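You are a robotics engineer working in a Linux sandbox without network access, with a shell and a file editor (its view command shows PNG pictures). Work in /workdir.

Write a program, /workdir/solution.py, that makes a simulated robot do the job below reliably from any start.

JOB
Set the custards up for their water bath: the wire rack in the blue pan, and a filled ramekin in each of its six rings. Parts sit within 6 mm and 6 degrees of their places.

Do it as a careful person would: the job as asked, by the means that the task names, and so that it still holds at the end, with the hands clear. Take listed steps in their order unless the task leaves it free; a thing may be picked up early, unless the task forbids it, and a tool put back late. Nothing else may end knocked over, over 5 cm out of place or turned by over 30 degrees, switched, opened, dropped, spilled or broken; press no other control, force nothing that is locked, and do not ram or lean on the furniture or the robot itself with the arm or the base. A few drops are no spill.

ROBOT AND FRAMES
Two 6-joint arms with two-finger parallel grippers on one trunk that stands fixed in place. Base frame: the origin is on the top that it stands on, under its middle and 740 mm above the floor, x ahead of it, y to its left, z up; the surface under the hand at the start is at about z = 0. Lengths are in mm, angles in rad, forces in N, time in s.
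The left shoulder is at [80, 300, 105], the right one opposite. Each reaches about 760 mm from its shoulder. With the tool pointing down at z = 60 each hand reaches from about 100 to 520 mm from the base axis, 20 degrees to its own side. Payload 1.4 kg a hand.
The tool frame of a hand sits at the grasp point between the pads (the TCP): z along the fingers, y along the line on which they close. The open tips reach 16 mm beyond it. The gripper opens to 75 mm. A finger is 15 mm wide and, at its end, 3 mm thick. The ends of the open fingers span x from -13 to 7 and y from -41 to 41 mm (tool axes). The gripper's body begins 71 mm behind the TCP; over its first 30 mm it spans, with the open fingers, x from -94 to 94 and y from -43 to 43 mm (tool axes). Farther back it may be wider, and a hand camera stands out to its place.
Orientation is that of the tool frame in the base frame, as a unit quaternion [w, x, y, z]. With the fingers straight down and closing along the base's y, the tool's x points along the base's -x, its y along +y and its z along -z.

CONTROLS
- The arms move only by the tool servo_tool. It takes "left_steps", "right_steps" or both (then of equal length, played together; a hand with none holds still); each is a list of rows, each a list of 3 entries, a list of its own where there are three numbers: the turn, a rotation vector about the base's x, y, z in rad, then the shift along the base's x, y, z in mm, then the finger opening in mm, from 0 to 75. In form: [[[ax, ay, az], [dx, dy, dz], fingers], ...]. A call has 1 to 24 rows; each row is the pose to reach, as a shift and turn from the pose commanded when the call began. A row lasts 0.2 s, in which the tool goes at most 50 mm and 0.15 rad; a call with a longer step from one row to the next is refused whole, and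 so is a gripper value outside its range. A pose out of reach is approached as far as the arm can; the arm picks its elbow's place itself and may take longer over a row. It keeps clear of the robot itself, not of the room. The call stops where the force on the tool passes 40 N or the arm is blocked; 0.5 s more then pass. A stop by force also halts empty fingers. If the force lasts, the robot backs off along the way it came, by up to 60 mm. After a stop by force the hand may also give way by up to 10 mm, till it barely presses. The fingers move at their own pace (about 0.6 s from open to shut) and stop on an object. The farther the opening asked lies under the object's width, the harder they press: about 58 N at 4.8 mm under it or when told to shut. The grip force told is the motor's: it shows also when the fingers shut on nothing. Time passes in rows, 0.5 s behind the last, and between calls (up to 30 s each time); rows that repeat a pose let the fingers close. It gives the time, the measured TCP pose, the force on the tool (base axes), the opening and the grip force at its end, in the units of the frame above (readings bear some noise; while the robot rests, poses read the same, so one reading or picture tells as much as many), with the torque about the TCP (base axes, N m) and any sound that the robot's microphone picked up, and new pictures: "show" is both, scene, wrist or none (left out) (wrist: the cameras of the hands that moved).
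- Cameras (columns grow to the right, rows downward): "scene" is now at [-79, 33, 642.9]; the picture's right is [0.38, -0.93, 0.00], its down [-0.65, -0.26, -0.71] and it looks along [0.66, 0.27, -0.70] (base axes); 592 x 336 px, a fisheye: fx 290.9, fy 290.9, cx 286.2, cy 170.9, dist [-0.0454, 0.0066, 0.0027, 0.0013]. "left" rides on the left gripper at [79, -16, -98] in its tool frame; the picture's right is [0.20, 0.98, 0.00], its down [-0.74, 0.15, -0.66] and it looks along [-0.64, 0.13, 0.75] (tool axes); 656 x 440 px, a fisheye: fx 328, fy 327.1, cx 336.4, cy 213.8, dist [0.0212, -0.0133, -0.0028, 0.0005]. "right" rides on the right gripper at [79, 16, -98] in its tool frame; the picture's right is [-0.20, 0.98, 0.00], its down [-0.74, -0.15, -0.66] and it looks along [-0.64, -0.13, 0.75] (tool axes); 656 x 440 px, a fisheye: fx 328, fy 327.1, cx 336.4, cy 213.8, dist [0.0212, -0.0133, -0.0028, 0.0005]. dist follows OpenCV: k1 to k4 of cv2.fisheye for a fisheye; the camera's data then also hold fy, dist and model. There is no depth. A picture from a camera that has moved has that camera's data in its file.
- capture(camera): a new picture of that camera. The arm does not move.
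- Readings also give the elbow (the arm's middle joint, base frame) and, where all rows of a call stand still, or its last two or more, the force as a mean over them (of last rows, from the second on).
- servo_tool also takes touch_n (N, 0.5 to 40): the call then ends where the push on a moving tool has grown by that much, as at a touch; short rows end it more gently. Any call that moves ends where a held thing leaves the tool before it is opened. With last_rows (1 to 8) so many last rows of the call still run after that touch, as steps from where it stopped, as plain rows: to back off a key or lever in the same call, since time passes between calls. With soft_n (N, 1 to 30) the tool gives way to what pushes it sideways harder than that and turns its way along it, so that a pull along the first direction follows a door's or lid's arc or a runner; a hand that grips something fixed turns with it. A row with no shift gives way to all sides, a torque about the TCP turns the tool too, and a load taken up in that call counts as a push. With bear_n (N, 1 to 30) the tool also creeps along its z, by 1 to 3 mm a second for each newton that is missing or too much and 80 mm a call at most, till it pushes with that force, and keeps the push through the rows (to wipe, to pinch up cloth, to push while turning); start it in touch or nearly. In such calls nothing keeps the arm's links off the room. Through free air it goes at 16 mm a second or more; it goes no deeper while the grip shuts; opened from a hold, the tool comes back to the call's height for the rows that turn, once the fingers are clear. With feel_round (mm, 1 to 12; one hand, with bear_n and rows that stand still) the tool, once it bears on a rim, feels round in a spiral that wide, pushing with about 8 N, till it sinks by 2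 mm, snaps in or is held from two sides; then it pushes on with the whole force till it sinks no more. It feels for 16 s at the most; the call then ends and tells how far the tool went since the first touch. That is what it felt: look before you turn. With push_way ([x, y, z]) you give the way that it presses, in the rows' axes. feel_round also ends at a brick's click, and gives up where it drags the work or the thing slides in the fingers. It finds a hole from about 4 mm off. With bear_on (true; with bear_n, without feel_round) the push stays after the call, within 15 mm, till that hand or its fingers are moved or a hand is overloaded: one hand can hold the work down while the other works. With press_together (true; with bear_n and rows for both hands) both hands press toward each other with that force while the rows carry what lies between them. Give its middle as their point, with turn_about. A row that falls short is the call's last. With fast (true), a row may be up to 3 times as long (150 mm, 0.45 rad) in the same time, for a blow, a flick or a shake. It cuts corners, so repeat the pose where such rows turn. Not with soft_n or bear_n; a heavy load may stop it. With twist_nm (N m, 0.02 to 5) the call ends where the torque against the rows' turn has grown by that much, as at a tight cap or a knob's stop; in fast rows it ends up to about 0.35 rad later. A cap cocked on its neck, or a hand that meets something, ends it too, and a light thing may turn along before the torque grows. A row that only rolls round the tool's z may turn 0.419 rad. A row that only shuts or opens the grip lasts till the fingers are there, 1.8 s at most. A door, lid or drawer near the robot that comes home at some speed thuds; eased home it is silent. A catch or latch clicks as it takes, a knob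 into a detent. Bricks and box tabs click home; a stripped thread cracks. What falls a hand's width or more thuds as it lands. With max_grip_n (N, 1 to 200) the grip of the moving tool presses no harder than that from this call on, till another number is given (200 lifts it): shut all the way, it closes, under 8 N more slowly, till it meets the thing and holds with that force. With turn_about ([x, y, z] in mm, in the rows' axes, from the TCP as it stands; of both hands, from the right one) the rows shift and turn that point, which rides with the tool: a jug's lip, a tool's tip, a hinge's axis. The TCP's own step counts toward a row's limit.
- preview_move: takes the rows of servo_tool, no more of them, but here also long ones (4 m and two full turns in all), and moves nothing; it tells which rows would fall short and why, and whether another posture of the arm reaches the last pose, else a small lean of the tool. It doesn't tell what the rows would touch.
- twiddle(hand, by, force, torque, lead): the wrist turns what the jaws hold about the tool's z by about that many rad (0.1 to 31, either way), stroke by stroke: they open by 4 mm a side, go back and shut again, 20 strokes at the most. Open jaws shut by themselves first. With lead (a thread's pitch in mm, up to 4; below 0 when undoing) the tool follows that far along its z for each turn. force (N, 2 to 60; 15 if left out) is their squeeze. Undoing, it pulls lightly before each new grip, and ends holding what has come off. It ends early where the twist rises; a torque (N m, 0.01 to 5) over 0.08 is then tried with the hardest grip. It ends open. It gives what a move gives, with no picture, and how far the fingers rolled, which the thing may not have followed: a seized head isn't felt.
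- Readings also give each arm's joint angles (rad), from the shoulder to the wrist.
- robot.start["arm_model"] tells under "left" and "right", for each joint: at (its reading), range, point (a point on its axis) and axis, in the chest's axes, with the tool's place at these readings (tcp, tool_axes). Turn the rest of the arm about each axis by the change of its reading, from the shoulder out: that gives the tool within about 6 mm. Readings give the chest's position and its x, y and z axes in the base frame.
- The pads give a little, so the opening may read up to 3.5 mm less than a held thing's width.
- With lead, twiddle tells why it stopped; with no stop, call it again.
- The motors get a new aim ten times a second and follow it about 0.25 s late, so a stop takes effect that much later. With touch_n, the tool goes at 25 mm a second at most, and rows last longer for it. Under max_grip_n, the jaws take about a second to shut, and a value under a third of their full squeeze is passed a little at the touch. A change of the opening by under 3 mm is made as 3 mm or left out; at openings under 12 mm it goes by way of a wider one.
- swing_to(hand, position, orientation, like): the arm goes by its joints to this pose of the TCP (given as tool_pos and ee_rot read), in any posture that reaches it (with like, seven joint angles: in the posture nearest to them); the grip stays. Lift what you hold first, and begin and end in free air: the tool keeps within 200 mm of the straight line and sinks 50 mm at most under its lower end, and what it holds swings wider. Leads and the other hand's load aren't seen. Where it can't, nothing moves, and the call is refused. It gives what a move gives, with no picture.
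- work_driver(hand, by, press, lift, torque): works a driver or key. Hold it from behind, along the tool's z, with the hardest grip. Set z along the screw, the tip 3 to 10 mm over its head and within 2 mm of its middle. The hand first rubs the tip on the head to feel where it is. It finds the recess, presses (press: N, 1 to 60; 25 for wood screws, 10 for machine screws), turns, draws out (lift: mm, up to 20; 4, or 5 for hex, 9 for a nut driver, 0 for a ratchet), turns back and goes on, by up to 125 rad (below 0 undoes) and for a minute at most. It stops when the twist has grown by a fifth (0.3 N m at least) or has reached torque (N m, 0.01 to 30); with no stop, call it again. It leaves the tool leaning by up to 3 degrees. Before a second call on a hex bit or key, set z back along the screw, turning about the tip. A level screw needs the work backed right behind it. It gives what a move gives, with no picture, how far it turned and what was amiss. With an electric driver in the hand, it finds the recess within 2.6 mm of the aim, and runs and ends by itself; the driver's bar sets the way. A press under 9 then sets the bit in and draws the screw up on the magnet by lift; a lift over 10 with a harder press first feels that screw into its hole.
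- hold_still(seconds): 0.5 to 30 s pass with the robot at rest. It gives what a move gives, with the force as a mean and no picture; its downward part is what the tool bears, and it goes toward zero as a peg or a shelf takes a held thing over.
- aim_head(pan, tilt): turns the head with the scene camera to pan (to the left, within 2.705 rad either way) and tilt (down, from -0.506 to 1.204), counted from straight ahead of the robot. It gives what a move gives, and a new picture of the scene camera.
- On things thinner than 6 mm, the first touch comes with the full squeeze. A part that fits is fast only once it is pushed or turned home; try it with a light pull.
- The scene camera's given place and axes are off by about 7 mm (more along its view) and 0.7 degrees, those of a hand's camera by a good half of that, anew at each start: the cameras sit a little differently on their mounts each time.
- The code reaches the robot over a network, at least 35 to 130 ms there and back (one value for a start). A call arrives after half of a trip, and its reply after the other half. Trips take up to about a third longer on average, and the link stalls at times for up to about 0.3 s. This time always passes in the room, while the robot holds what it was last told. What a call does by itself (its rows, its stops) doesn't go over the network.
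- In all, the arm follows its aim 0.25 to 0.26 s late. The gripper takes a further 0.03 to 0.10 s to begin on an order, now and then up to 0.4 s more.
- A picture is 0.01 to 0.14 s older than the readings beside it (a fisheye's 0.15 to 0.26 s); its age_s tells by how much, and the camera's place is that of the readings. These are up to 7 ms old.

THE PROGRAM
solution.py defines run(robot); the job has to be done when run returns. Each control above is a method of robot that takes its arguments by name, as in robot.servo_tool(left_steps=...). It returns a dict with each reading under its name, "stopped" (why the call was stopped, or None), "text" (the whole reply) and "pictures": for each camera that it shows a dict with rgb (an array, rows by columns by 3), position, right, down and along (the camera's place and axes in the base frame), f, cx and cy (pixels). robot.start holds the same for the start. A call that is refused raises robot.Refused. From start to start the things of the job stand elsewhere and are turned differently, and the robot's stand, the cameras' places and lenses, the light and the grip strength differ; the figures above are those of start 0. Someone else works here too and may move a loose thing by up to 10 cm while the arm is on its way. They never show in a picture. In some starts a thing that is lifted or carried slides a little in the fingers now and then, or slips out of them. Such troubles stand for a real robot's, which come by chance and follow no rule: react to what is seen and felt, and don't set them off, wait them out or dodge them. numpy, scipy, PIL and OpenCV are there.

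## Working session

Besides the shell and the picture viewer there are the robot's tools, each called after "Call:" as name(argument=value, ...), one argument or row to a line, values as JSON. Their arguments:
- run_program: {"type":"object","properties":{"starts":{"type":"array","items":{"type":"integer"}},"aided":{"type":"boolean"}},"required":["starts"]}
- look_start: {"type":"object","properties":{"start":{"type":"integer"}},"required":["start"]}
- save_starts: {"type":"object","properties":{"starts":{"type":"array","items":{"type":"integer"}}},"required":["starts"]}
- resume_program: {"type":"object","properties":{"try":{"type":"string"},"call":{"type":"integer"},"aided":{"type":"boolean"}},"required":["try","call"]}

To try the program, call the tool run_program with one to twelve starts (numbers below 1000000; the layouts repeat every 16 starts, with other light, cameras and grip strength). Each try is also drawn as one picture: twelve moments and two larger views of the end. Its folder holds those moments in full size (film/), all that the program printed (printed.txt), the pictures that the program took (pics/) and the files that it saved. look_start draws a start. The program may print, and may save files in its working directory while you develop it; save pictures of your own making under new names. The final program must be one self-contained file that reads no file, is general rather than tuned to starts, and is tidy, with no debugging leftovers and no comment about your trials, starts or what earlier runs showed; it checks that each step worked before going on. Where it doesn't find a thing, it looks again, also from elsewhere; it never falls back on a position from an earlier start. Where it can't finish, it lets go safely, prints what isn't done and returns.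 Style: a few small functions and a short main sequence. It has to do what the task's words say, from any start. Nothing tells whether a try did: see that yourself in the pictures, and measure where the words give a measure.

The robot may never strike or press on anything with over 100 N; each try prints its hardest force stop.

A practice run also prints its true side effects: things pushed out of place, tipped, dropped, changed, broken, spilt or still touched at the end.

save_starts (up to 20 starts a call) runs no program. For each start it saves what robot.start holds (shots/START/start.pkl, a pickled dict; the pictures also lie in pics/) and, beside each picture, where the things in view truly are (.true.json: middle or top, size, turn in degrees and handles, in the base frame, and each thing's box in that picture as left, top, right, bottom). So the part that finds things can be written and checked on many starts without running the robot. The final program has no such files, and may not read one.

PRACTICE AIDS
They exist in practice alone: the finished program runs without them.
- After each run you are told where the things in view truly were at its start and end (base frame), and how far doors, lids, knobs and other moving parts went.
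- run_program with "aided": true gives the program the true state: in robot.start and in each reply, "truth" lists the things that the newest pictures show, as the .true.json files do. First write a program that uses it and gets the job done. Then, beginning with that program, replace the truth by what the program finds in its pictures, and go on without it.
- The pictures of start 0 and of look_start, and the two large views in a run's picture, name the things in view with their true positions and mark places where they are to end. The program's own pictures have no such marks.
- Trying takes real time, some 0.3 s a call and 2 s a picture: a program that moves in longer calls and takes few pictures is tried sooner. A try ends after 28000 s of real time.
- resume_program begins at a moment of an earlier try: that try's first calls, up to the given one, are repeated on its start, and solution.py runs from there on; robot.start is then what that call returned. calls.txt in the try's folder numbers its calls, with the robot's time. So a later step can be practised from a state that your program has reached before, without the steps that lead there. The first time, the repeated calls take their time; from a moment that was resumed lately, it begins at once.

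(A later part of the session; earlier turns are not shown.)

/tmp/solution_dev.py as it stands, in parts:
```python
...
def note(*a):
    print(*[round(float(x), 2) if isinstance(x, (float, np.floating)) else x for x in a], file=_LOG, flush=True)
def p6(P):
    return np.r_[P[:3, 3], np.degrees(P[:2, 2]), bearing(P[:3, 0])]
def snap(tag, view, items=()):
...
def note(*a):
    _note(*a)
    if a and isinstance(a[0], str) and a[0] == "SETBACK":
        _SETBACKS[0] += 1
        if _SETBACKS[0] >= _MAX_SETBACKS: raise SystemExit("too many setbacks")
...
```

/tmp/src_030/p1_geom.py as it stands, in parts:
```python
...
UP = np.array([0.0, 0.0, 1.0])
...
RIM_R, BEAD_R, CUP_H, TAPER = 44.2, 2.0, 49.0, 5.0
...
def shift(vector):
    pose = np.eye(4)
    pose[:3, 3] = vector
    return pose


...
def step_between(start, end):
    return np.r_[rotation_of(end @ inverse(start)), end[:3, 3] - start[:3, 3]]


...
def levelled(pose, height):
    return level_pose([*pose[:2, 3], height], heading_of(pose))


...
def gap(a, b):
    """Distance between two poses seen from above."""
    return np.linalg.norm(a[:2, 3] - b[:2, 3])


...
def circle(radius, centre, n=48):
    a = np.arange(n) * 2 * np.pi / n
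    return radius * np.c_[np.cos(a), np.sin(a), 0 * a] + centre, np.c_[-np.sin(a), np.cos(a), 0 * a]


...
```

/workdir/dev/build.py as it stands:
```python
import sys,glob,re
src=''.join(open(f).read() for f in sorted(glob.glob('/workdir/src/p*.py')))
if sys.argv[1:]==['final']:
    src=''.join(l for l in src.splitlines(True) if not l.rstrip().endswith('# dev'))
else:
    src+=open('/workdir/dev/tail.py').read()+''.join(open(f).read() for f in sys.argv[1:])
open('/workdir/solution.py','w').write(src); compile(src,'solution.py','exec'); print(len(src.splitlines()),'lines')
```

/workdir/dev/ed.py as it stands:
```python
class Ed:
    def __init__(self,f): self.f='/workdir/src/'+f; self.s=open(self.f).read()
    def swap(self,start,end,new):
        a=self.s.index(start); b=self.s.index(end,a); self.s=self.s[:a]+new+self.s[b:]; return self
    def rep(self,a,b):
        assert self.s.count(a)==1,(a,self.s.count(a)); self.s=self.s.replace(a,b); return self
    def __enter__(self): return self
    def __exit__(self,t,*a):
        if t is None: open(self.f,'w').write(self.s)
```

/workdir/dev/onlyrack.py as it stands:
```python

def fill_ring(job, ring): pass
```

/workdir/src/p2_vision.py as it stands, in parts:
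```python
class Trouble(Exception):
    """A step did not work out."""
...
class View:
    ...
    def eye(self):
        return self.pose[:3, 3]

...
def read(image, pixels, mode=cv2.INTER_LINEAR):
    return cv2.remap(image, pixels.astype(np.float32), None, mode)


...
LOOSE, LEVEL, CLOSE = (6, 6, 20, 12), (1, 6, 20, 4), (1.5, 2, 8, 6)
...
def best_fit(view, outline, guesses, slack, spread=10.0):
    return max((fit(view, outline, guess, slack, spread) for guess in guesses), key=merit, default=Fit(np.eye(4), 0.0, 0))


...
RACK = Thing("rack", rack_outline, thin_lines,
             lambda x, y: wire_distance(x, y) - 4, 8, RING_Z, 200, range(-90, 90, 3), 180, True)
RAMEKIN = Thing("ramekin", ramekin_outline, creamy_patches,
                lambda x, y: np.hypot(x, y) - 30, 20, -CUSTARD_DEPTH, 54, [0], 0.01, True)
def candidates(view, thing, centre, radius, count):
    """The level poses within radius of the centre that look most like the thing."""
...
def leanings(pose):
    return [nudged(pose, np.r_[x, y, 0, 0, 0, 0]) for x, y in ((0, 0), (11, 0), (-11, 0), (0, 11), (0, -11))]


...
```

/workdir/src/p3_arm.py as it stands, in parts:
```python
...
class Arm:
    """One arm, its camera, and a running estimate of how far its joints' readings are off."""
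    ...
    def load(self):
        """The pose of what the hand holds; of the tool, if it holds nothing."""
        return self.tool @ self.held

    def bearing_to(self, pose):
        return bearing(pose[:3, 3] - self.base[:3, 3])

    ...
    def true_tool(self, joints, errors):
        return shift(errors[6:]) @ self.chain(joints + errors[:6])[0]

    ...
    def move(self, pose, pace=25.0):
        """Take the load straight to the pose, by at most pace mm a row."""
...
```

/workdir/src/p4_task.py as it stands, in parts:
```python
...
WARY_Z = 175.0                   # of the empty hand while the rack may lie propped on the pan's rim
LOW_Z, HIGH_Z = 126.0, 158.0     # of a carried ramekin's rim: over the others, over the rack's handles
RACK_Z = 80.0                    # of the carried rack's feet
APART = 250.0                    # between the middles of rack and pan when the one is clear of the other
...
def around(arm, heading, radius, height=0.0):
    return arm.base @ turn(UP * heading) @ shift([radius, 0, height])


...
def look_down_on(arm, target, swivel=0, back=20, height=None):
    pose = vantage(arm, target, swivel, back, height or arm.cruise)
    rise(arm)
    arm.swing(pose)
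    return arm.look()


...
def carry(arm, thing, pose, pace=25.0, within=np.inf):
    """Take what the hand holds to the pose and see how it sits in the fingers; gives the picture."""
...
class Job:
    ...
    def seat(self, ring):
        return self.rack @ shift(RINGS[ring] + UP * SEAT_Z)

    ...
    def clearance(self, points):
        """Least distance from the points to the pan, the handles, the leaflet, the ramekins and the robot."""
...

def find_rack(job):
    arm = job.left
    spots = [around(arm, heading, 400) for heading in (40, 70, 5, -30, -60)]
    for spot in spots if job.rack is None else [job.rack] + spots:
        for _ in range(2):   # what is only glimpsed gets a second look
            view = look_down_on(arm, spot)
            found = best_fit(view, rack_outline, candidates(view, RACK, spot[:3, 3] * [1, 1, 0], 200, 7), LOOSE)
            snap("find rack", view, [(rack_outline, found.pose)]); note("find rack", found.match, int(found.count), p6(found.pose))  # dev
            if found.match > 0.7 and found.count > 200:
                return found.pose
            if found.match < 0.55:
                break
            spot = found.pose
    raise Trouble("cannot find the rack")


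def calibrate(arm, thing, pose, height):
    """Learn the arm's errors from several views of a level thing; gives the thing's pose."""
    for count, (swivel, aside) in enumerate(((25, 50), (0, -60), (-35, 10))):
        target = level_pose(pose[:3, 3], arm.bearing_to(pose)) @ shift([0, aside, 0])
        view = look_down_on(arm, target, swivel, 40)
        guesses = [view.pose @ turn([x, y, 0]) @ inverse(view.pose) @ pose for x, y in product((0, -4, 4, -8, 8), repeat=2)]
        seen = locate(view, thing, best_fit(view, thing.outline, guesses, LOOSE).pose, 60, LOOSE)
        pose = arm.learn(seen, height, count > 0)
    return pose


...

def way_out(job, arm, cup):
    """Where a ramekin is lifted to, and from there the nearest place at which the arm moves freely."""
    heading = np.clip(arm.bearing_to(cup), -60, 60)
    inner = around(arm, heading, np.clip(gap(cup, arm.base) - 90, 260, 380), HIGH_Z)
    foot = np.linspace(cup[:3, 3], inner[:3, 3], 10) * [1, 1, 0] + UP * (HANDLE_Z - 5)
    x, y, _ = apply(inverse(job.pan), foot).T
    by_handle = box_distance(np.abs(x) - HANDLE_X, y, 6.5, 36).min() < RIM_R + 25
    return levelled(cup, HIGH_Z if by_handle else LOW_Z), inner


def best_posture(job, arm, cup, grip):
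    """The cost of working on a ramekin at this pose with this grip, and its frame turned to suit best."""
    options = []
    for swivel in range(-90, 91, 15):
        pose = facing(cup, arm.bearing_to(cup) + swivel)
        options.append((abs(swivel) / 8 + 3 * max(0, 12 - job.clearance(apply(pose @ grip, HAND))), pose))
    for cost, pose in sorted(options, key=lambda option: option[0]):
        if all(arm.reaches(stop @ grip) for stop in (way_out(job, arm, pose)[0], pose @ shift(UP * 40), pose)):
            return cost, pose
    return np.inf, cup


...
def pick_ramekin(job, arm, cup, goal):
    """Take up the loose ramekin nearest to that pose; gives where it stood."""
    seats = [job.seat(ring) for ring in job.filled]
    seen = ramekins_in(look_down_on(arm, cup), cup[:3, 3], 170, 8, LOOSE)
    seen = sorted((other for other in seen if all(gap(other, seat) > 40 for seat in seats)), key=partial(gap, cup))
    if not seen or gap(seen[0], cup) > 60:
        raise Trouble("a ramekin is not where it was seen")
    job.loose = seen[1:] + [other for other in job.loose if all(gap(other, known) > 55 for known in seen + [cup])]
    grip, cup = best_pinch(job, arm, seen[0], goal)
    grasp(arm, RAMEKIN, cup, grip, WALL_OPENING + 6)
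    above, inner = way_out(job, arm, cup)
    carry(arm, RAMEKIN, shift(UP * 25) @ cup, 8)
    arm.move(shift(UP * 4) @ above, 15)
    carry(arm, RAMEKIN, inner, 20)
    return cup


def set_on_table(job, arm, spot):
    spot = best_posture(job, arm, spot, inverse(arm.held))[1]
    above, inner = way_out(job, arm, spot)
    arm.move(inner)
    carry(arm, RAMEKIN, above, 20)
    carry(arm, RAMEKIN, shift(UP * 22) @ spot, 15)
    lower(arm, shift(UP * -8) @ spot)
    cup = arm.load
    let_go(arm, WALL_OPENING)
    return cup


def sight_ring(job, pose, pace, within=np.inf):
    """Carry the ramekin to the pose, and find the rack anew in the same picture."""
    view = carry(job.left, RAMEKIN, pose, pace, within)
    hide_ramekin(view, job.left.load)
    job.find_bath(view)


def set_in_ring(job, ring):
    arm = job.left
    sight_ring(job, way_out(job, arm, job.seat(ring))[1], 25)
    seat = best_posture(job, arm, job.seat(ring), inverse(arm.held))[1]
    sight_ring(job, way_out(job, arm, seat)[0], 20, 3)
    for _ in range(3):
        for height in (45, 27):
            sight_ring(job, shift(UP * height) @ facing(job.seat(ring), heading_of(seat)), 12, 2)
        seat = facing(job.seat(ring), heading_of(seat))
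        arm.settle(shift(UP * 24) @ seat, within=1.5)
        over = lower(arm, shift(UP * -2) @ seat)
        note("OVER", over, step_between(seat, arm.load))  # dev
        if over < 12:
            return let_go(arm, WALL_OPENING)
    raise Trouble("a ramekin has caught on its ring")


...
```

```bash
cd /workdir; cp -r src /tmp/src_033; cat > /tmp/e.py <<'E'
exec(open('/workdir/dev/ed.py').read())
with Ed('p4_task.py') as e:
    e.rep('''LOW_Z, HIGH_Z = 126.0, 158.0     # of a carried ramekin's rim: over the others, over the rack's handles
''','''RIM_Z = 95.0, 132.0, 158.0       # of a carried ramekin: over the board, over the others, over the rack's handles
''')
    e.swap('def find_rack(job):','def calibrate(','''def find_rack(job):
    """Seek the rack on the table and, as it may have fallen there, on the pan's rim."""
    arm = job.left
    spots = [around(arm, *place) for place in ((40, 400), (10, 270), (70, 400), (5, 400), (-30, 400), (-60, 400))]
    for spot in spots if job.rack is None else [job.rack] + spots:
        for _ in range(2):   # what is only glimpsed gets a second look
            view = look_down_on(arm, spot)
            guesses = [pose for z in (0, 22, 45) for pose in candidates(view, RACK, np.r_[spot[:2, 3], z], 200, 5)]
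            found = best_fit(view, rack_outline, guesses, LOOSE)
            found = best_fit(view, rack_outline, leanings(found.pose), LOOSE)
            snap("find rack", view, [(rack_outline, found.pose)]); note("find rack", found.match, int(found.count), p6(found.pose))  # dev
            if found.match > 0.7 and found.count > 200:
                return found.pose
            if found.match < 0.55:
                break
            spot = found.pose
    raise Trouble("cannot find the rack")


''')
    e.swap('def way_out(job, arm, cup):','def best_posture(','''def waypoint(arm, cup):
    """The place near a ramekin's at which the arm moves freely."""
    return around(arm, np.clip(arm.bearing_to(cup), -60, 60), np.clip(gap(cup, arm.base) - 90, 260, 380))


def carry_height(job, start, end):
    """The least height at which a ramekin passes clear of everything from the one place to the other."""
    foot = np.vstack([circle(RIM_R + 12, [x, y, -CUP_H], 16)[0] for x, y in np.linspace(start[:2, 3], end[:2, 3], 20)])
    heights = RIM_Z if len(job.loose) + len(job.filled) >= 5 else RIM_Z[1:]   # an unseen one may stand anywhere
    return next((z for z in heights if job.clearance(foot + UP * z) > 20), RIM_Z[-1])


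def lift_for(job, arm, pose):
    """Lift the ramekin as high as its way to the pose demands; gives the pose at that height."""
    height = carry_height(job, arm.load, pose)
    if height > arm.load[2, 3] + 5:
        arm.move(levelled(arm.load, height + 3), 15)
    return levelled(pose, height)


''')
    e.rep('''    options = []
    for swivel in range(-90, 91, 15):''','''    options, height = [], carry_height(job, cup, waypoint(arm, cup))
    for swivel in range(-90, 91, 15):''')
    e.rep("(way_out(job, arm, pose)[0], pose @ shift(UP * 40), pose)","(levelled(pose, height), pose @ shift(UP * 40), pose)")
    e.rep('''    above, inner = way_out(job, arm, cup)
    carry(arm, RAMEKIN, shift(UP * 25) @ cup, 8)
    arm.move(shift(UP * 4) @ above, 15)
    carry(arm, RAMEKIN, inner, 20)
    return cup
''','''    carry(arm, RAMEKIN, shift(UP * 25) @ cup, 8)
    carry(arm, RAMEKIN, lift_for(job, arm, waypoint(arm, cup)), 20)
''')
    e.rep('''"""Take up the loose ramekin nearest to that pose; gives where it stood."""''','''"""Take up the loose ramekin nearest to that pose, with a grip that also suits the goal."""''')
    e.rep('''    above, inner = way_out(job, arm, spot)
    arm.move(inner)
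    carry(arm, RAMEKIN, above, 20)
''','''    arm.move(lift_for(job, arm, waypoint(arm, spot)))
    carry(arm, RAMEKIN, lift_for(job, arm, spot), 20)
''')
    e.rep("sight_ring(job, way_out(job, arm, job.seat(ring))[1], 25)","sight_ring(job, lift_for(job, arm, waypoint(arm, job.seat(ring))), 25)")
    e.rep("sight_ring(job, way_out(job, arm, seat)[0], 20, 3)","sight_ring(job, lift_for(job, arm, seat), 20, 3)")
E
python3 /tmp/e.py; grep -n "LOW_Z\|HIGH_Z\|way_out" src/*.py
cat > dev/drop.py <<'E'

# deliberate drops along the way, for testing the recovery
_DROP = dict(left=0, todo=None, gone=0.0, rng=None)
_MAX_SETBACKS = 16
_plain_play, _plain_grasp = Arm.play, grasp
def grasp(arm, thing, pose, grip, opening):
    if _DROP["rng"] is None:
        _DROP["rng"] = np.random.default_rng(int(abs(arm.robot.start["left_contact_force"][0] * 1000 + arm.robot.start["right_tool_pos"][2] * 10)) + _SALT)
        _DROP["left"] = _N_DROPS
    _DROP["todo"] = None
    _plain_grasp(arm, thing, pose, grip, opening)
    rng = _DROP["rng"]
    if thing.name == _DROP_WHAT and _DROP["left"] > 0 and rng.random() < _P_DROP:
        _DROP.update(todo=rng.uniform(*_DROP_RANGE), gone=0.0)
def _dropping_play(self, path):
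    if _DROP["todo"] is None or not self.holds: return _plain_play(self, path)
    last = self.load
    for k, joints in enumerate(path):
        now = self.true_tool(joints, self.errors) @ self.held
        _DROP["gone"] += np.linalg.norm(step_between(last, now)[2:] * [2, 1, 1, 1]); last = now
        if _DROP["gone"] > _DROP["todo"]:
            _DROP["todo"] = None; _DROP["left"] -= 1
            _plain_play(self, path[:k + 1])
            note("DROP", self.side, p6(self.load))
            held, self.opening = self.held, 46.0 if _DROP_WHAT == "rack" else 14.0
            _plain_play(self, [self.joints] * 4)
            self.held = np.eye(4)
            self.move(shift(UP * 12) @ self.tool)
            if _DROP_WHAT != "rack":
                self.opening = 0; _plain_play(self, [self.joints] * 4)
            raise Trouble("dropped on purpose")
    _plain_play(self, path)
Arm.play = _dropping_play
E
cat > dev/droprack.py <<'E'
_SALT, _N_DROPS, _DROP_WHAT, _P_DROP, _DROP_RANGE = 0, 2, "rack", 1.0, (90, 640)
E
cat > dev/dropcup.py <<'E'
_SALT, _N_DROPS, _DROP_WHAT, _P_DROP, _DROP_RANGE = 0, 5, "ramekin", 0.55, (90, 560)
E
python3 dev/build.py dev/drop.py dev/droprack.py dev/onlyrack.py
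```

```text
1305 lines
```

Call:
run_program(
  starts=[100,101,102,103,104,105,106,107,108,109,110,111],
  aided=true,
)

```text
start 100: the program ran to its end; ended at 240 s after 148 calls; force stops 0; side effects: none; picture: runs/034_start100/film.png
truly, at the start (base frame, mm): enamel pan middle [389.0, 224.0, 25.0], turned -90.0 degrees; wire rack middle [344.0, 558.0, 47.0], turned 5.0 degrees; filled ramekin middle [181.0, -256.0, 24.0], turned 100.0 degrees; filled ramekin middle [385.0, -153.0, 34.0], turned -1.0 degrees; filled ramekin middle [539.0, -187.0, 30.0], turned 67.0 degrees; filled ramekin middle [126.0, 8.0, 24.0], turned 7.0 degrees; filled ramekin middle [337.0, -42.0, 34.0], turned 4.0 degrees; filled ramekin middle [494.0, -64.0, 34.0], turned 174.0 degrees; ramekin board middle [339.0, -102.0, 5.0], turned -88.0 degrees; bath leaflet middle [627.0, 212.0, 133.0], turned -91.0 degrees
truly, at the end (base frame, mm): enamel pan middle [389.0, 224.0, 25.0], turned -90.0 degrees; wire rack middle [388.0, 224.0, 51.0], turned -90.0 degrees; filled ramekin middle [181.0, -256.0, 24.0], turned 100.0 degrees; filled ramekin middle [385.0, -153.0, 34.0], turned -1.0 degrees; filled ramekin middle [539.0, -187.0, 30.0], turned 67.0 degrees; filled ramekin middle [126.0, 8.0, 24.0], turned 7.0 degrees; filled ramekin middle [337.0, -42.0, 34.0], turned 4.0 degrees; filled ramekin middle [494.0, -64.0, 34.0], turned 174.0 degrees; ramekin board middle [339.0, -102.0, 5.0], turned -88.0 degrees
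Setback: dropped on purpose
Setback: dropped on purpose
Not done: no ramekin sits in rings [1, 2, 3, 4, 5, 6].

start 101: the program ran to its end; ended at 180 s after 109 calls; force stops 0; side effects: none; picture: runs/034_start101/film.png
truly, at the start (base frame, mm): enamel pan middle [391.0, 242.0, 25.0], turned -89.0 degrees; wire rack middle [344.0, 550.0, 47.0], turned 1.0 degrees; filled ramekin middle [191.0, -228.0, 30.0], turned -33.0 degrees; filled ramekin middle [354.0, -242.0, 30.0], turned -84.0 degrees; filled ramekin middle [542.0, -225.0, 31.0], turned 31.0 degrees; filled ramekin middle [233.0, -8.0, 34.0], turned -95.0 degrees; filled ramekin middle [371.0, -46.0, 34.0], turned 0.0 degrees; filled ramekin middle [490.0, -50.0, 34.0], turned 23.0 degrees; ramekin board middle [369.0, -105.0, 5.0], turned -92.0 degrees; bath leaflet middle [628.0, 245.0, 133.0], turned -91.0 degrees
truly, at the end (base frame, mm): enamel pan middle [391.0, 242.0, 25.0], turned -89.0 degrees; wire rack middle [393.0, 241.0, 51.0], turned -89.0 degrees; filled ramekin middle [191.0, -228.0, 30.0], turned -33.0 degrees; filled ramekin middle [354.0, -242.0, 30.0], turned -84.0 degrees; filled ramekin middle [542.0, -225.0, 31.0], turned 31.0 degrees; filled ramekin middle [233.0, -8.0, 34.0], turned -95.0 degrees; filled ramekin middle [371.0, -46.0, 34.0], turned 0.0 degrees; filled ramekin middle [490.0, -50.0, 34.0], turned 23.0 degrees; ramekin board middle [369.0, -105.0, 5.0], turned -92.0 degrees
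Setback: dropped on purpose
Not done: no ramekin sits in rings [1, 2, 3, 4, 5, 6].

start 102: the program ran to its end; ended at 228 s after 130 calls; force stops 0; side effects: none; picture: runs/034_start102/film.png
truly, at the start (base frame, mm): enamel pan middle [391.0, 218.0, 25.0], turned -90.0 degrees; wire rack middle [346.0, 577.0, 47.0], turned -5.0 degrees; filled ramekin middle [249.0, -154.0, 34.0], turned -90.0 degrees; filled ramekin middle [368.0, -154.0, 34.0], turned -67.0 degrees; filled ramekin middle [496.0, -234.0, 29.0], turned 12.0 degrees; filled ramekin middle [173.0, 19.0, 29.0], turned -34.0 degrees; filled ramekin middle [368.0, -36.0, 34.0], turned 2.0 degrees; filled ramekin middle [487.0, -36.0, 34.0], turned 25.0 degrees; bath leaflet middle [623.0, 230.0, 133.0], turned -90.0 degrees; ramekin board middle [368.0, -95.0, 5.0], turned -90.0 degrees
truly, at the end (base frame, mm): enamel pan middle [391.0, 218.0, 25.0], turned -90.0 degrees; wire rack middle [394.0, 216.0, 51.0], turned -90.0 degrees; filled ramekin middle [249.0, -154.0, 34.0], turned -90.0 degrees; filled ramekin middle [368.0, -154.0, 34.0], turned -67.0 degrees; filled ramekin middle [496.0, -234.0, 29.0], turned 12.0 degrees; filled ramekin middle [173.0, 19.0, 29.0], turned -34.0 degrees; filled ramekin middle [368.0, -36.0, 34.0], turned 2.0 degrees; filled ramekin middle [487.0, -36.0, 34.0], turned 25.0 degrees; ramekin board middle [368.0, -95.0, 5.0], turned -90.0 degrees
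Setback: dropped on purpose
Not done: no ramekin sits in rings [1, 2, 3, 4, 5, 6].

start 103: the program ran to its end; ended at 189 s after 112 calls; force stops 0; side effects: none; picture: runs/034_start103/film.png
truly, at the start (base frame, mm): enamel pan middle [329.0, 200.0, 25.0], turned -87.0 degrees; wire rack middle [328.0, 522.0, 47.0], turned 3.0 degrees; filled ramekin middle [210.0, -229.0, 34.0], turned 158.0 degrees; filled ramekin middle [343.0, -223.0, 34.0], turned 165.0 degrees; filled ramekin middle [465.0, -261.0, 34.0], turned -111.0 degrees; filled ramekin middle [227.0, -79.0, 34.0], turned -28.0 degrees; filled ramekin middle [345.0, -93.0, 34.0], turned -5.0 degrees; filled ramekin middle [463.0, -107.0, 34.0], turned 18.0 degrees; ramekin board middle [338.0, -152.0, 5.0], turned -97.0 degrees; bath leaflet middle [573.0, 180.0, 133.0], turned -90.0 degrees
truly, at the end (base frame, mm): enamel pan middle [329.0, 200.0, 25.0], turned -87.0 degrees; wire rack middle [329.0, 200.0, 51.0], turned -87.0 degrees; filled ramekin middle [210.0, -229.0, 34.0], turned 158.0 degrees; filled ramekin middle [343.0, -223.0, 34.0], turned 165.0 degrees; filled ramekin middle [465.0, -261.0, 34.0], turned -111.0 degrees; filled ramekin middle [227.0, -79.0, 34.0], turned -28.0 degrees; filled ramekin middle [345.0, -93.0, 34.0], turned -5.0 degrees; filled ramekin middle [463.0, -107.0, 34.0], turned 18.0 degrees; ramekin board middle [338.0, -152.0, 5.0], turned -97.0 degrees; bath leaflet middle [573.0, 180.0, 133.0], turned -90.0 degrees
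Setback: dropped on purpose
Not done: no ramekin sits in rings [1, 2, 3, 4, 5, 6].

start 104: the program ran to its end; ended at 136 s after 76 calls; force stops 0; side effects: none; picture: runs/034_start104/film.png
truly, at the start (base frame, mm): enamel pan middle [372.0, 227.0, 25.0], turned -89.0 degrees; wire rack middle [383.0, 575.0, 47.0], turned -1.0 degrees; filled ramekin middle [155.0, -192.0, 31.0], turned -168.0 degrees; filled ramekin middle [408.0, -235.0, 31.0], turned 175.0 degrees; filled ramekin middle [534.0, -227.0, 29.0], turned -128.0 degrees; filled ramekin middle [219.0, -52.0, 34.0], turned -21.0 degrees; filled ramekin middle [338.0, -52.0, 34.0], turned 2.0 degrees; filled ramekin middle [544.0, -68.0, 24.0], turned -13.0 degrees; bath leaflet middle [609.0, 232.0, 133.0], turned -88.0 degrees; ramekin board middle [338.0, -111.0, 5.0], turned -90.0 degrees
truly, at the end (base frame, mm): enamel pan middle [372.0, 227.0, 25.0], turned -89.0 degrees; wire rack middle [371.0, 227.0, 51.0], turned -89.0 degrees; filled ramekin middle [155.0, -192.0, 31.0], turned -168.0 degrees; filled ramekin middle [408.0, -235.0, 31.0], turned 175.0 degrees; filled ramekin middle [534.0, -227.0, 29.0], turned -128.0 degrees; filled ramekin middle [219.0, -52.0, 34.0], turned -21.0 degrees; filled ramekin middle [338.0, -52.0, 34.0], turned 2.0 degrees; filled ramekin middle [544.0, -68.0, 24.0], turned -13.0 degrees; ramekin board middle [338.0, -111.0, 5.0], turned -90.0 degrees; bath leaflet middle [609.0, 232.0, 133.0], turned -88.0 degrees
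Setback: dropped on purpose
Not done: no ramekin sits in rings [1, 2, 3, 4, 5, 6].

start 105: the program ran to its end; ended at 207 s after 127 calls; force stops 0; side effects: none; picture: runs/034_start105/film.png
truly, at the start (base frame, mm): enamel pan middle [386.0, 235.0, 25.0], turned -86.0 degrees; wire rack middle [414.0, 566.0, 47.0], turned 0.0 degrees; filled ramekin middle [154.0, -203.0, 31.0], turned -103.0 degrees; filled ramekin middle [292.0, -192.0, 34.0], turned -127.0 degrees; filled ramekin middle [480.0, -151.0, 34.0], turned -6.0 degrees; filled ramekin middle [129.0, 4.0, 29.0], turned -28.0 degrees; filled ramekin middle [329.0, -27.0, 34.0], turned 4.0 degrees; filled ramekin middle [447.0, -22.0, 34.0], turned 27.0 degrees; bath leaflet middle [623.0, 230.0, 133.0], turned -90.0 degrees; ramekin board middle [331.0, -86.0, 5.0], turned -88.0 degrees
truly, at the end (base frame, mm): enamel pan middle [386.0, 235.0, 25.0], turned -86.0 degrees; wire rack middle [389.0, 236.0, 51.0], turned -86.0 degrees; filled ramekin middle [154.0, -203.0, 31.0], turned -103.0 degrees; filled ramekin middle [292.0, -192.0, 34.0], turned -127.0 degrees; filled ramekin middle [480.0, -151.0, 34.0], turned -6.0 degrees; filled ramekin middle [129.0, 4.0, 29.0], turned -28.0 degrees; filled ramekin middle [329.0, -27.0, 34.0], turned 4.0 degrees; filled ramekin middle [447.0, -22.0, 34.0], turned 27.0 degrees; ramekin board middle [331.0, -86.0, 5.0], turned -88.0 degrees
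Setback: dropped on purpose
Setback: the rack does not sit in the middle of the pan
Not done: no ramekin sits in rings [1, 2, 3, 4, 5, 6].

start 106: the program ran to its end; ended at 188 s after 112 calls; force stops 0; side effects: none; picture: runs/034_start106/film.png
truly, at the start (base frame, mm): enamel pan middle [373.0, 244.0, 25.0], turned -95.0 degrees; wire rack middle [340.0, 570.0, 47.0], turned -8.0 degrees; filled ramekin middle [163.0, -135.0, 32.0], turned 86.0 degrees; filled ramekin middle [340.0, -150.0, 34.0], turned -64.0 degrees; filled ramekin middle [499.0, -212.0, 30.0], turned 144.0 degrees; filled ramekin middle [140.0, 11.0, 30.0], turned 41.0 degrees; filled ramekin middle [335.0, -31.0, 34.0], turned 5.0 degrees; filled ramekin middle [524.0, -53.0, 30.0], turned 150.0 degrees; bath leaflet middle [623.0, 230.0, 133.0], turned -90.0 degrees; ramekin board middle [338.0, -90.0, 5.0], turned -87.0 degrees
truly, at the end (base frame, mm): enamel pan middle [373.0, 244.0, 25.0], turned -95.0 degrees; wire rack middle [372.0, 245.0, 51.0], turned -95.0 degrees; filled ramekin middle [163.0, -135.0, 32.0], turned 86.0 degrees; filled ramekin middle [340.0, -150.0, 34.0], turned -64.0 degrees; filled ramekin middle [499.0, -212.0, 30.0], turned 144.0 degrees; filled ramekin middle [140.0, 11.0, 30.0], turned 41.0 degrees; filled ramekin middle [335.0, -31.0, 34.0], turned 5.0 degrees; filled ramekin middle [524.0, -53.0, 30.0], turned 150.0 degrees; ramekin board middle [338.0, -90.0, 5.0], turned -87.0 degrees
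Setback: dropped on purpose
Not done: no ramekin sits in rings [1, 2, 3, 4, 5, 6].

start 107: the program ran to its end; ended at 190 s after 114 calls; force stops 0; side effects: none; picture: runs/034_start107/film.png
truly, at the start (base frame, mm): enamel pan middle [338.0, 166.0, 25.0], turned -88.0 degrees; wire rack middle [299.0, 530.0, 47.0], turned -5.0 degrees; filled ramekin middle [163.0, -94.0, 34.0], turned -92.0 degrees; filled ramekin middle [318.0, -204.0, 34.0], turned -67.0 degrees; filled ramekin middle [490.0, -236.0, 33.0], turned 177.0 degrees; filled ramekin middle [133.0, 44.0, 24.0], turned 116.0 degrees; filled ramekin middle [318.0, -86.0, 34.0], turned 2.0 degrees; filled ramekin middle [453.0, -113.0, 34.0], turned -163.0 degrees; ramekin board middle [318.0, -145.0, 5.0], turned -90.0 degrees; bath leaflet middle [573.0, 180.0, 133.0], turned -90.0 degrees
truly, at the end (base frame, mm): enamel pan middle [339.0, 230.0, 25.0], turned -88.0 degrees; wire rack middle [340.0, 229.0, 51.0], turned -88.0 degrees; filled ramekin middle [163.0, -94.0, 34.0], turned -92.0 degrees; filled ramekin middle [318.0, -204.0, 34.0], turned -67.0 degrees; filled ramekin middle [490.0, -236.0, 33.0], turned 177.0 degrees; filled ramekin middle [133.0, 44.0, 24.0], turned 116.0 degrees; filled ramekin middle [318.0, -86.0, 34.0], turned 2.0 degrees; filled ramekin middle [453.0, -113.0, 34.0], turned -163.0 degrees; ramekin board middle [318.0, -145.0, 5.0], turned -90.0 degrees; bath leaflet middle [573.0, 180.0, 133.0], turned -90.0 degrees
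Setback: dropped on purpose
Not done: no ramekin sits in rings [1, 2, 3, 4, 5, 6].

start 108: the program ran to its end; ended at 263 s after 154 calls; force stops 0; side effects: none; picture: runs/034_start108/film.png
truly, at the start (base frame, mm): enamel pan middle [374.0, 209.0, 25.0], turned -90.0 degrees; wire rack middle [362.0, 578.0, 47.0], turned -1.0 degrees; filled ramekin middle [192.0, -230.0, 30.0], turned -34.0 degrees; filled ramekin middle [364.0, -245.0, 24.0], turned -92.0 degrees; filled ramekin middle [474.0, -187.0, 34.0], turned -178.0 degrees; filled ramekin middle [232.0, -34.0, 34.0], turned -21.0 degrees; filled ramekin middle [351.0, -34.0, 34.0], turned 2.0 degrees; filled ramekin middle [469.0, -33.0, 34.0], turned 25.0 degrees; bath leaflet middle [623.0, 230.0, 133.0], turned -90.0 degrees; ramekin board middle [351.0, -93.0, 5.0], turned -90.0 degrees
truly, at the end (base frame, mm): enamel pan middle [374.0, 209.0, 25.0], turned -90.0 degrees; wire rack middle [372.0, 208.0, 51.0], turned -90.0 degrees; filled ramekin middle [192.0, -230.0, 30.0], turned -34.0 degrees; filled ramekin middle [364.0, -245.0, 24.0], turned -92.0 degrees; filled ramekin middle [474.0, -187.0, 34.0], turned -178.0 degrees; filled ramekin middle [232.0, -34.0, 34.0], turned -21.0 degrees; filled ramekin middle [351.0, -34.0, 34.0], turned 2.0 degrees; filled ramekin middle [469.0, -33.0, 34.0], turned 25.0 degrees; ramekin board middle [351.0, -93.0, 5.0], turned -90.0 degrees
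Setback: stopped in row 8 (left hand): the held thing left the tool; the commanded pose is now the measured one
Setback: dropped on purpose
Setback: dropped on purpose
Not done: no ramekin sits in rings [1, 2, 3, 4, 5, 6].

start 109: the program ran to its end; ended at 211 s after 131 calls; force stops 0; side effects: none; picture: runs/034_start109/film.png
truly, at the start (base frame, mm): enamel pan middle [368.0, 230.0, 25.0], turned -90.0 degrees; wire rack middle [371.0, 572.0, 47.0], turned -2.0 degrees; filled ramekin middle [155.0, -164.0, 24.0], turned 94.0 degrees; filled ramekin middle [388.0, -151.0, 34.0], turned -70.0 degrees; filled ramekin middle [519.0, -218.0, 32.0], turned -81.0 degrees; filled ramekin middle [259.0, -16.0, 34.0], turned 34.0 degrees; filled ramekin middle [394.0, -32.0, 34.0], turned -1.0 degrees; filled ramekin middle [513.0, -38.0, 34.0], turned 22.0 degrees; bath leaflet middle [599.0, 234.0, 133.0], turned -91.0 degrees; ramekin board middle [391.0, -92.0, 5.0], turned -93.0 degrees
truly, at the end (base frame, mm): enamel pan middle [368.0, 230.0, 25.0], turned -90.0 degrees; wire rack middle [364.0, 230.0, 51.0], turned -90.0 degrees; filled ramekin middle [155.0, -164.0, 24.0], turned 94.0 degrees; filled ramekin middle [388.0, -151.0, 34.0], turned -70.0 degrees; filled ramekin middle [519.0, -218.0, 32.0], turned -81.0 degrees; filled ramekin middle [259.0, -16.0, 34.0], turned 34.0 degrees; filled ramekin middle [394.0, -32.0, 34.0], turned -1.0 degrees; filled ramekin middle [513.0, -38.0, 34.0], turned 22.0 degrees; ramekin board middle [391.0, -92.0, 5.0], turned -93.0 degrees; bath leaflet middle [599.0, 234.0, 133.0], turned -91.0 degrees
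Setback: dropped on purpose
Setback: the rack does not sit in the middle of the pan
Not done: no ramekin sits in rings [1, 2, 3, 4, 5, 6].

start 110: the program ran to its end; ended at 240 s after 150 calls; force stops 0; side effects: none; picture: runs/034_start110/film.png
truly, at the start (base frame, mm): enamel pan middle [376.0, 243.0, 25.0], turned -89.0 degrees; wire rack middle [346.0, 551.0, 47.0], turned 5.0 degrees; filled ramekin middle [302.0, -207.0, 34.0], turned 145.0 degrees; filled ramekin middle [433.0, -197.0, 34.0], turned 9.0 degrees; filled ramekin middle [589.0, -175.0, 30.0], turned -179.0 degrees; filled ramekin middle [206.0, -15.0, 30.0], turned 62.0 degrees; filled ramekin middle [397.0, -46.0, 34.0], turned 4.0 degrees; filled ramekin middle [599.0, -66.0, 24.0], turned -10.0 degrees; ramekin board middle [398.0, -105.0, 5.0], turned -88.0 degrees; bath leaflet middle [631.0, 242.0, 133.0], turned -91.0 degrees
truly, at the end (base frame, mm): enamel pan middle [376.0, 243.0, 25.0], turned -89.0 degrees; wire rack middle [377.0, 241.0, 51.0], turned -89.0 degrees; filled ramekin middle [302.0, -207.0, 34.0], turned 145.0 degrees; filled ramekin middle [433.0, -197.0, 34.0], turned 9.0 degrees; filled ramekin middle [589.0, -175.0, 30.0], turned -179.0 degrees; filled ramekin middle [206.0, -15.0, 30.0], turned 62.0 degrees; filled ramekin middle [397.0, -46.0, 34.0], turned 4.0 degrees; filled ramekin middle [599.0, -66.0, 24.0], turned -10.0 degrees; ramekin board middle [398.0, -105.0, 5.0], turned -88.0 degrees
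Setback: dropped on purpose
Setback: dropped on purpose
Not done: no ramekin sits in rings [1, 2, 3, 4, 5, 6].

start 111: the program ran to its end; ended at 252 s after 147 calls; force stops 0; side effects: none; picture: runs/034_start111/film.png
truly, at the start (base frame, mm): enamel pan middle [377.0, 248.0, 25.0], turned -92.0 degrees; wire rack middle [370.0, 565.0, 47.0], turned 2.0 degrees; filled ramekin middle [228.0, -181.0, 34.0], turned -84.0 degrees; filled ramekin middle [383.0, -180.0, 34.0], turned -66.0 degrees; filled ramekin middle [530.0, -181.0, 31.0], turned -84.0 degrees; filled ramekin middle [123.0, -24.0, 24.0], turned 88.0 degrees; filled ramekin middle [333.0, -49.0, 34.0], turned 8.0 degrees; filled ramekin middle [451.0, -36.0, 34.0], turned 31.0 degrees; ramekin board middle [340.0, -108.0, 5.0], turned -84.0 degrees; bath leaflet middle [627.0, 219.0, 133.0], turned -89.0 degrees
truly, at the end (base frame, mm): enamel pan middle [377.0, 248.0, 25.0], turned -92.0 degrees; wire rack middle [376.0, 246.0, 51.0], turned 88.0 degrees; filled ramekin middle [228.0, -181.0, 34.0], turned -84.0 degrees; filled ramekin middle [383.0, -180.0, 34.0], turned -66.0 degrees; filled ramekin middle [530.0, -181.0, 31.0], turned -84.0 degrees; filled ramekin middle [123.0, -24.0, 24.0], turned 88.0 degrees; filled ramekin middle [333.0, -49.0, 34.0], turned 8.0 degrees; filled ramekin middle [451.0, -36.0, 34.0], turned 31.0 degrees; ramekin board middle [340.0, -108.0, 5.0], turned -84.0 degrees
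Setback: dropped on purpose
Setback: dropped on purpose
Not done: no ramekin sits in rings [1, 2, 3, 4, 5, 6].
```

```bash
cd /workdir; for r in runs/034*; do echo "== $r"; grep -E "^DROP|^find rack|^RACK MISS|^PICK" $r/log.txt | tail -n +3 | cut -c1-110; done; python3 dev/build.py dev/drop.py dev/dropcup.py
```

```text
== runs/034_start100
DROP left [333.4 508.6  82.2  -0.4   1.  -64.8]
find rack 0.91 374 [335.4 511.5  25.8  -2.7   9.  -67. ]
PICK RACK 80.0 8 [334.4 512.7  25.7  -2.7   8.9 -66.9]
DROP left [335.7 463.1  81.6  -0.1  -0.2 -70.4]
find rack 0.88 372 [335.3 466.9  29.4   0.4   9.9 -69.1]
PICK RACK 80.0 8 [334.4 468.1  29.5   0.2  10.  -69. ]
RACK MISS 1.0 [-0.   0.   0.3  0.6 -0.   3.2] 0.57 3.61
== runs/034_start101
DROP left [350.1 326.7  78.6   0.8   0.3 -90.2]
find rack 0.75 109 [294.7 376.1  43.   -0.4   0.6   0.7]
find rack 0.88 387 [347.2 322.1  42.2   0.2   1.9 -89.5]
PICK RACK 80.0 8 [345.8 324.4  42.8   0.6   2.3 -89.1]
RACK MISS 0.99 [ 0.  -0.   0.5  2.6 -0.6  3.3] 1.2 -0.24
== runs/034_start102
DROP left [329.9 366.5  81.2   0.5   0.8 -85.8]
find rack 0.92 125 [332.6 375.9  46.1  -0.4  16.6 -83.7]
find rack 0.44 100 [254.9 258.2  -2.    1.4  -0.5  19. ]
find rack 0.94 152 [332.4 376.3  45.7   0.   16.1 -83. ]
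find rack 0.35 164 [408.3 361.3  -3.4  -1.7   2.8 -79.7]
find rack 0.66 182 [278.  319.   59.    0.1  17.1   6.2]
find rack 0.4 145 [378.9 357.2  48.2   2.   -8.1  24.2]
find rack 0.69 11 [218.1 474.9   3.4 -13.2  -0.6 -15.2]
find rack 0.46 218 [380.5 434.2  25.2  -0.6  16.6   6.2]
find rack 0.9 233 [325.9 375.1  43.1   0.4  17.1 -83.4]
PICK RACK 80.0 8 [326.6 376.2  40.8   0.2   2.7 -89.5]
RACK MISS 0.99 [-0.  -0.  -0.2  3.1 -1.7  3.2] 1.34 0.33
== runs/034_start103
DROP left [271.  520.8  81.   -0.9   0.3 -37.8]
find rack 0.93 369 [267.3 518.3  25.8  -7.6   5.4 -34.6]
PICK RACK 80.0 8 [266.8 519.2  25.4  -7.6   5.2 -34.3]
RACK MISS 0.99 [-0.  -0.  -0.2  0.7  0.2  3.3] 0.54 3.12
== runs/034_start104
DROP left [371.6 227.   79.5   0.2  -0.5 -89.5]
find rack 0.16 71 [527.5 583.3  38.9  -0.2  -1.  -89.8]
find rack 0.86 18 [303.9 359.7   1.5   0.1   8.4 -40.7]
find rack 0.89 408 [369.8 222.9   2.4   0.6   0.4 -89.2]
RACK MISS 0.94 [ 0.  -0.   0.6  0.4  0.1  3.3] 0.78 1.64
== runs/034_start105
DROP left [381.2 243.6  79.6  -0.2  -0.8 -84.5]
find rack 0.25 90 [542.3 599.2  31.3   0.1   0.4 -89.3]
find rack 0.51 28 [320.  350.1  -1.7   1.8   2.4 -26.8]
find rack 0.9 458 [386.3 238.5   1.9   0.3   0.1 -84.7]
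RACK MISS 1.0 [-0.  -0.  -0.2 -2.5  3.7  3.4] 0.16 1.89
PICK RACK 80.0 8 [384.5 239.2   1.5   0.4   0.1 -84.3]
RACK MISS 0.99 [-0.   0.  -0.1  3.5  1.2  3.2] 0.29 1.81
find rack 0.9 411 [389.9 235.5   1.7   0.2   0.  -84.6]
RACK MISS 1.0 [-0.   0.  -0.1  3.5  1.2  3.2] 0.27 2.02
== runs/034_start106
DROP left [329.8 566.4  80.4  -0.5   0.3 -30.8]
find rack 0.91 435 [328.9 558.3  24.3   7.4  12.7 -28.7]
PICK RACK 80.0 26 [326.3 559.7  24.7   7.5  12.8 -28.4]
RACK MISS 0.97 [ 0.  -0.   0.4  0.5  1.5  3.3] 0.86 1.16
== runs/034_start107
DROP left [280.9 529.3  80.4  -0.5   0.7 -46. ]
find rack 0.93 419 [276.  520.7  26.2  -5.3   7.2 -45.7]
PICK RACK 80.0 8 [274.5 522.   26.3  -5.2   7.2 -45.4]
RACK MISS 0.99 [ 0.   0.  -0.1  0.9 -0.4  3.3] 1.02 1.58
== runs/034_start108
find rack 0.88 393 [361.4 570.3   0.4   0.1  -0.   -3.1]
PICK RACK 80.0 8 [359.9 571.8   0.4   0.1   0.2  -2.7]
DROP left [318.  548.8  80.6  -0.6   1.  -57.1]
find rack 0.9 371 [317.1 546.3  25.5  -5.3   7.7 -54.4]
PICK RACK 80.0 8 [315.4 548.4  24.7  -5.5   7.5 -54.1]
DROP left [374.1 210.4   1.2   0.1   0.5 -90.3]
find rack 0.28 99 [529.5 591.7  29.4   0.4   0.1 -89.7]
find rack 0.27 112 [532.  592.1  35.2   0.1   1.4 -92.6]
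find rack 0.9 423 [372.  206.1   1.4   0.3   0.4  89.5]
RACK MISS 1.0 [-0.  -0.   0.2 -0.8 -0.6  3.2] 0.85 1.24
== runs/034_start109
DROP left [314.6 485.3  82.8  -0.5   0.8 -68.4]
find rack 0.9 389 [317.6 489.2  28.4  -1.4   9.5 -65.6]
PICK RACK 80.0 8 [316.8 490.1  28.2  -1.4   9.9 -65.5]
RACK MISS 1.0 [-0.  -0.  -0.3 -3.9  0.3  3.2] 0.71 2.57
find rack 0.9 416 [360.5 229.5   3.4   0.3   0.7 -91.6]
RACK MISS 1.0 [-0.  -0.  -0.3 -3.9  0.3  3.2] 0.67 3.1
== runs/034_start110
DROP left [317.  501.5  81.2  -0.5   0.7 -64.1]
find rack 0.89 335 [313.3 501.8  28.5  -1.9   9.3 -61.2]
PICK RACK 80.0 8 [311.4 502.3  28.2  -1.7   9.5 -60.9]
DROP left [345.8 307.2  79.2   0.3  -0.2 -88.7]
find rack 0.88 183 [343.  304.2  44.7   0.1   1.1 -88.4]
find rack 0.88 372 [341.7 305.   44.7   0.1   1.6 -88.2]
PICK RACK 80.0 8 [341.1 306.4  44.1   0.3   1.6 -87.9]
RACK MISS 1.0 [-0.  -0.   0.2  2.  -1.5  3.2] 0.45 1.74
== runs/034_start111
DROP left [334.9 561.2  79.9  -0.4   0.6 -36.8]
find rack 0.95 402 [332.4 557.9  25.7  -7.8   5.3 -33.6]
PICK RACK 80.0 8 [331.8 558.   25.9  -7.9   5.3 -33.2]
DROP left [333.3 392.2  81.    0.2   1.  -89.9]
find rack 0.91 269 [324.4 450.5  35.3   1.4  13.3 -94.3]
PICK RACK 80.0 8 [326.5 471.6  30.6   1.   12.4  86. ]
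RACK MISS 0.99 [-0.  -0.  -0.   0.7 -1.9  3.2] 0.62 0.61
1303 lines
```

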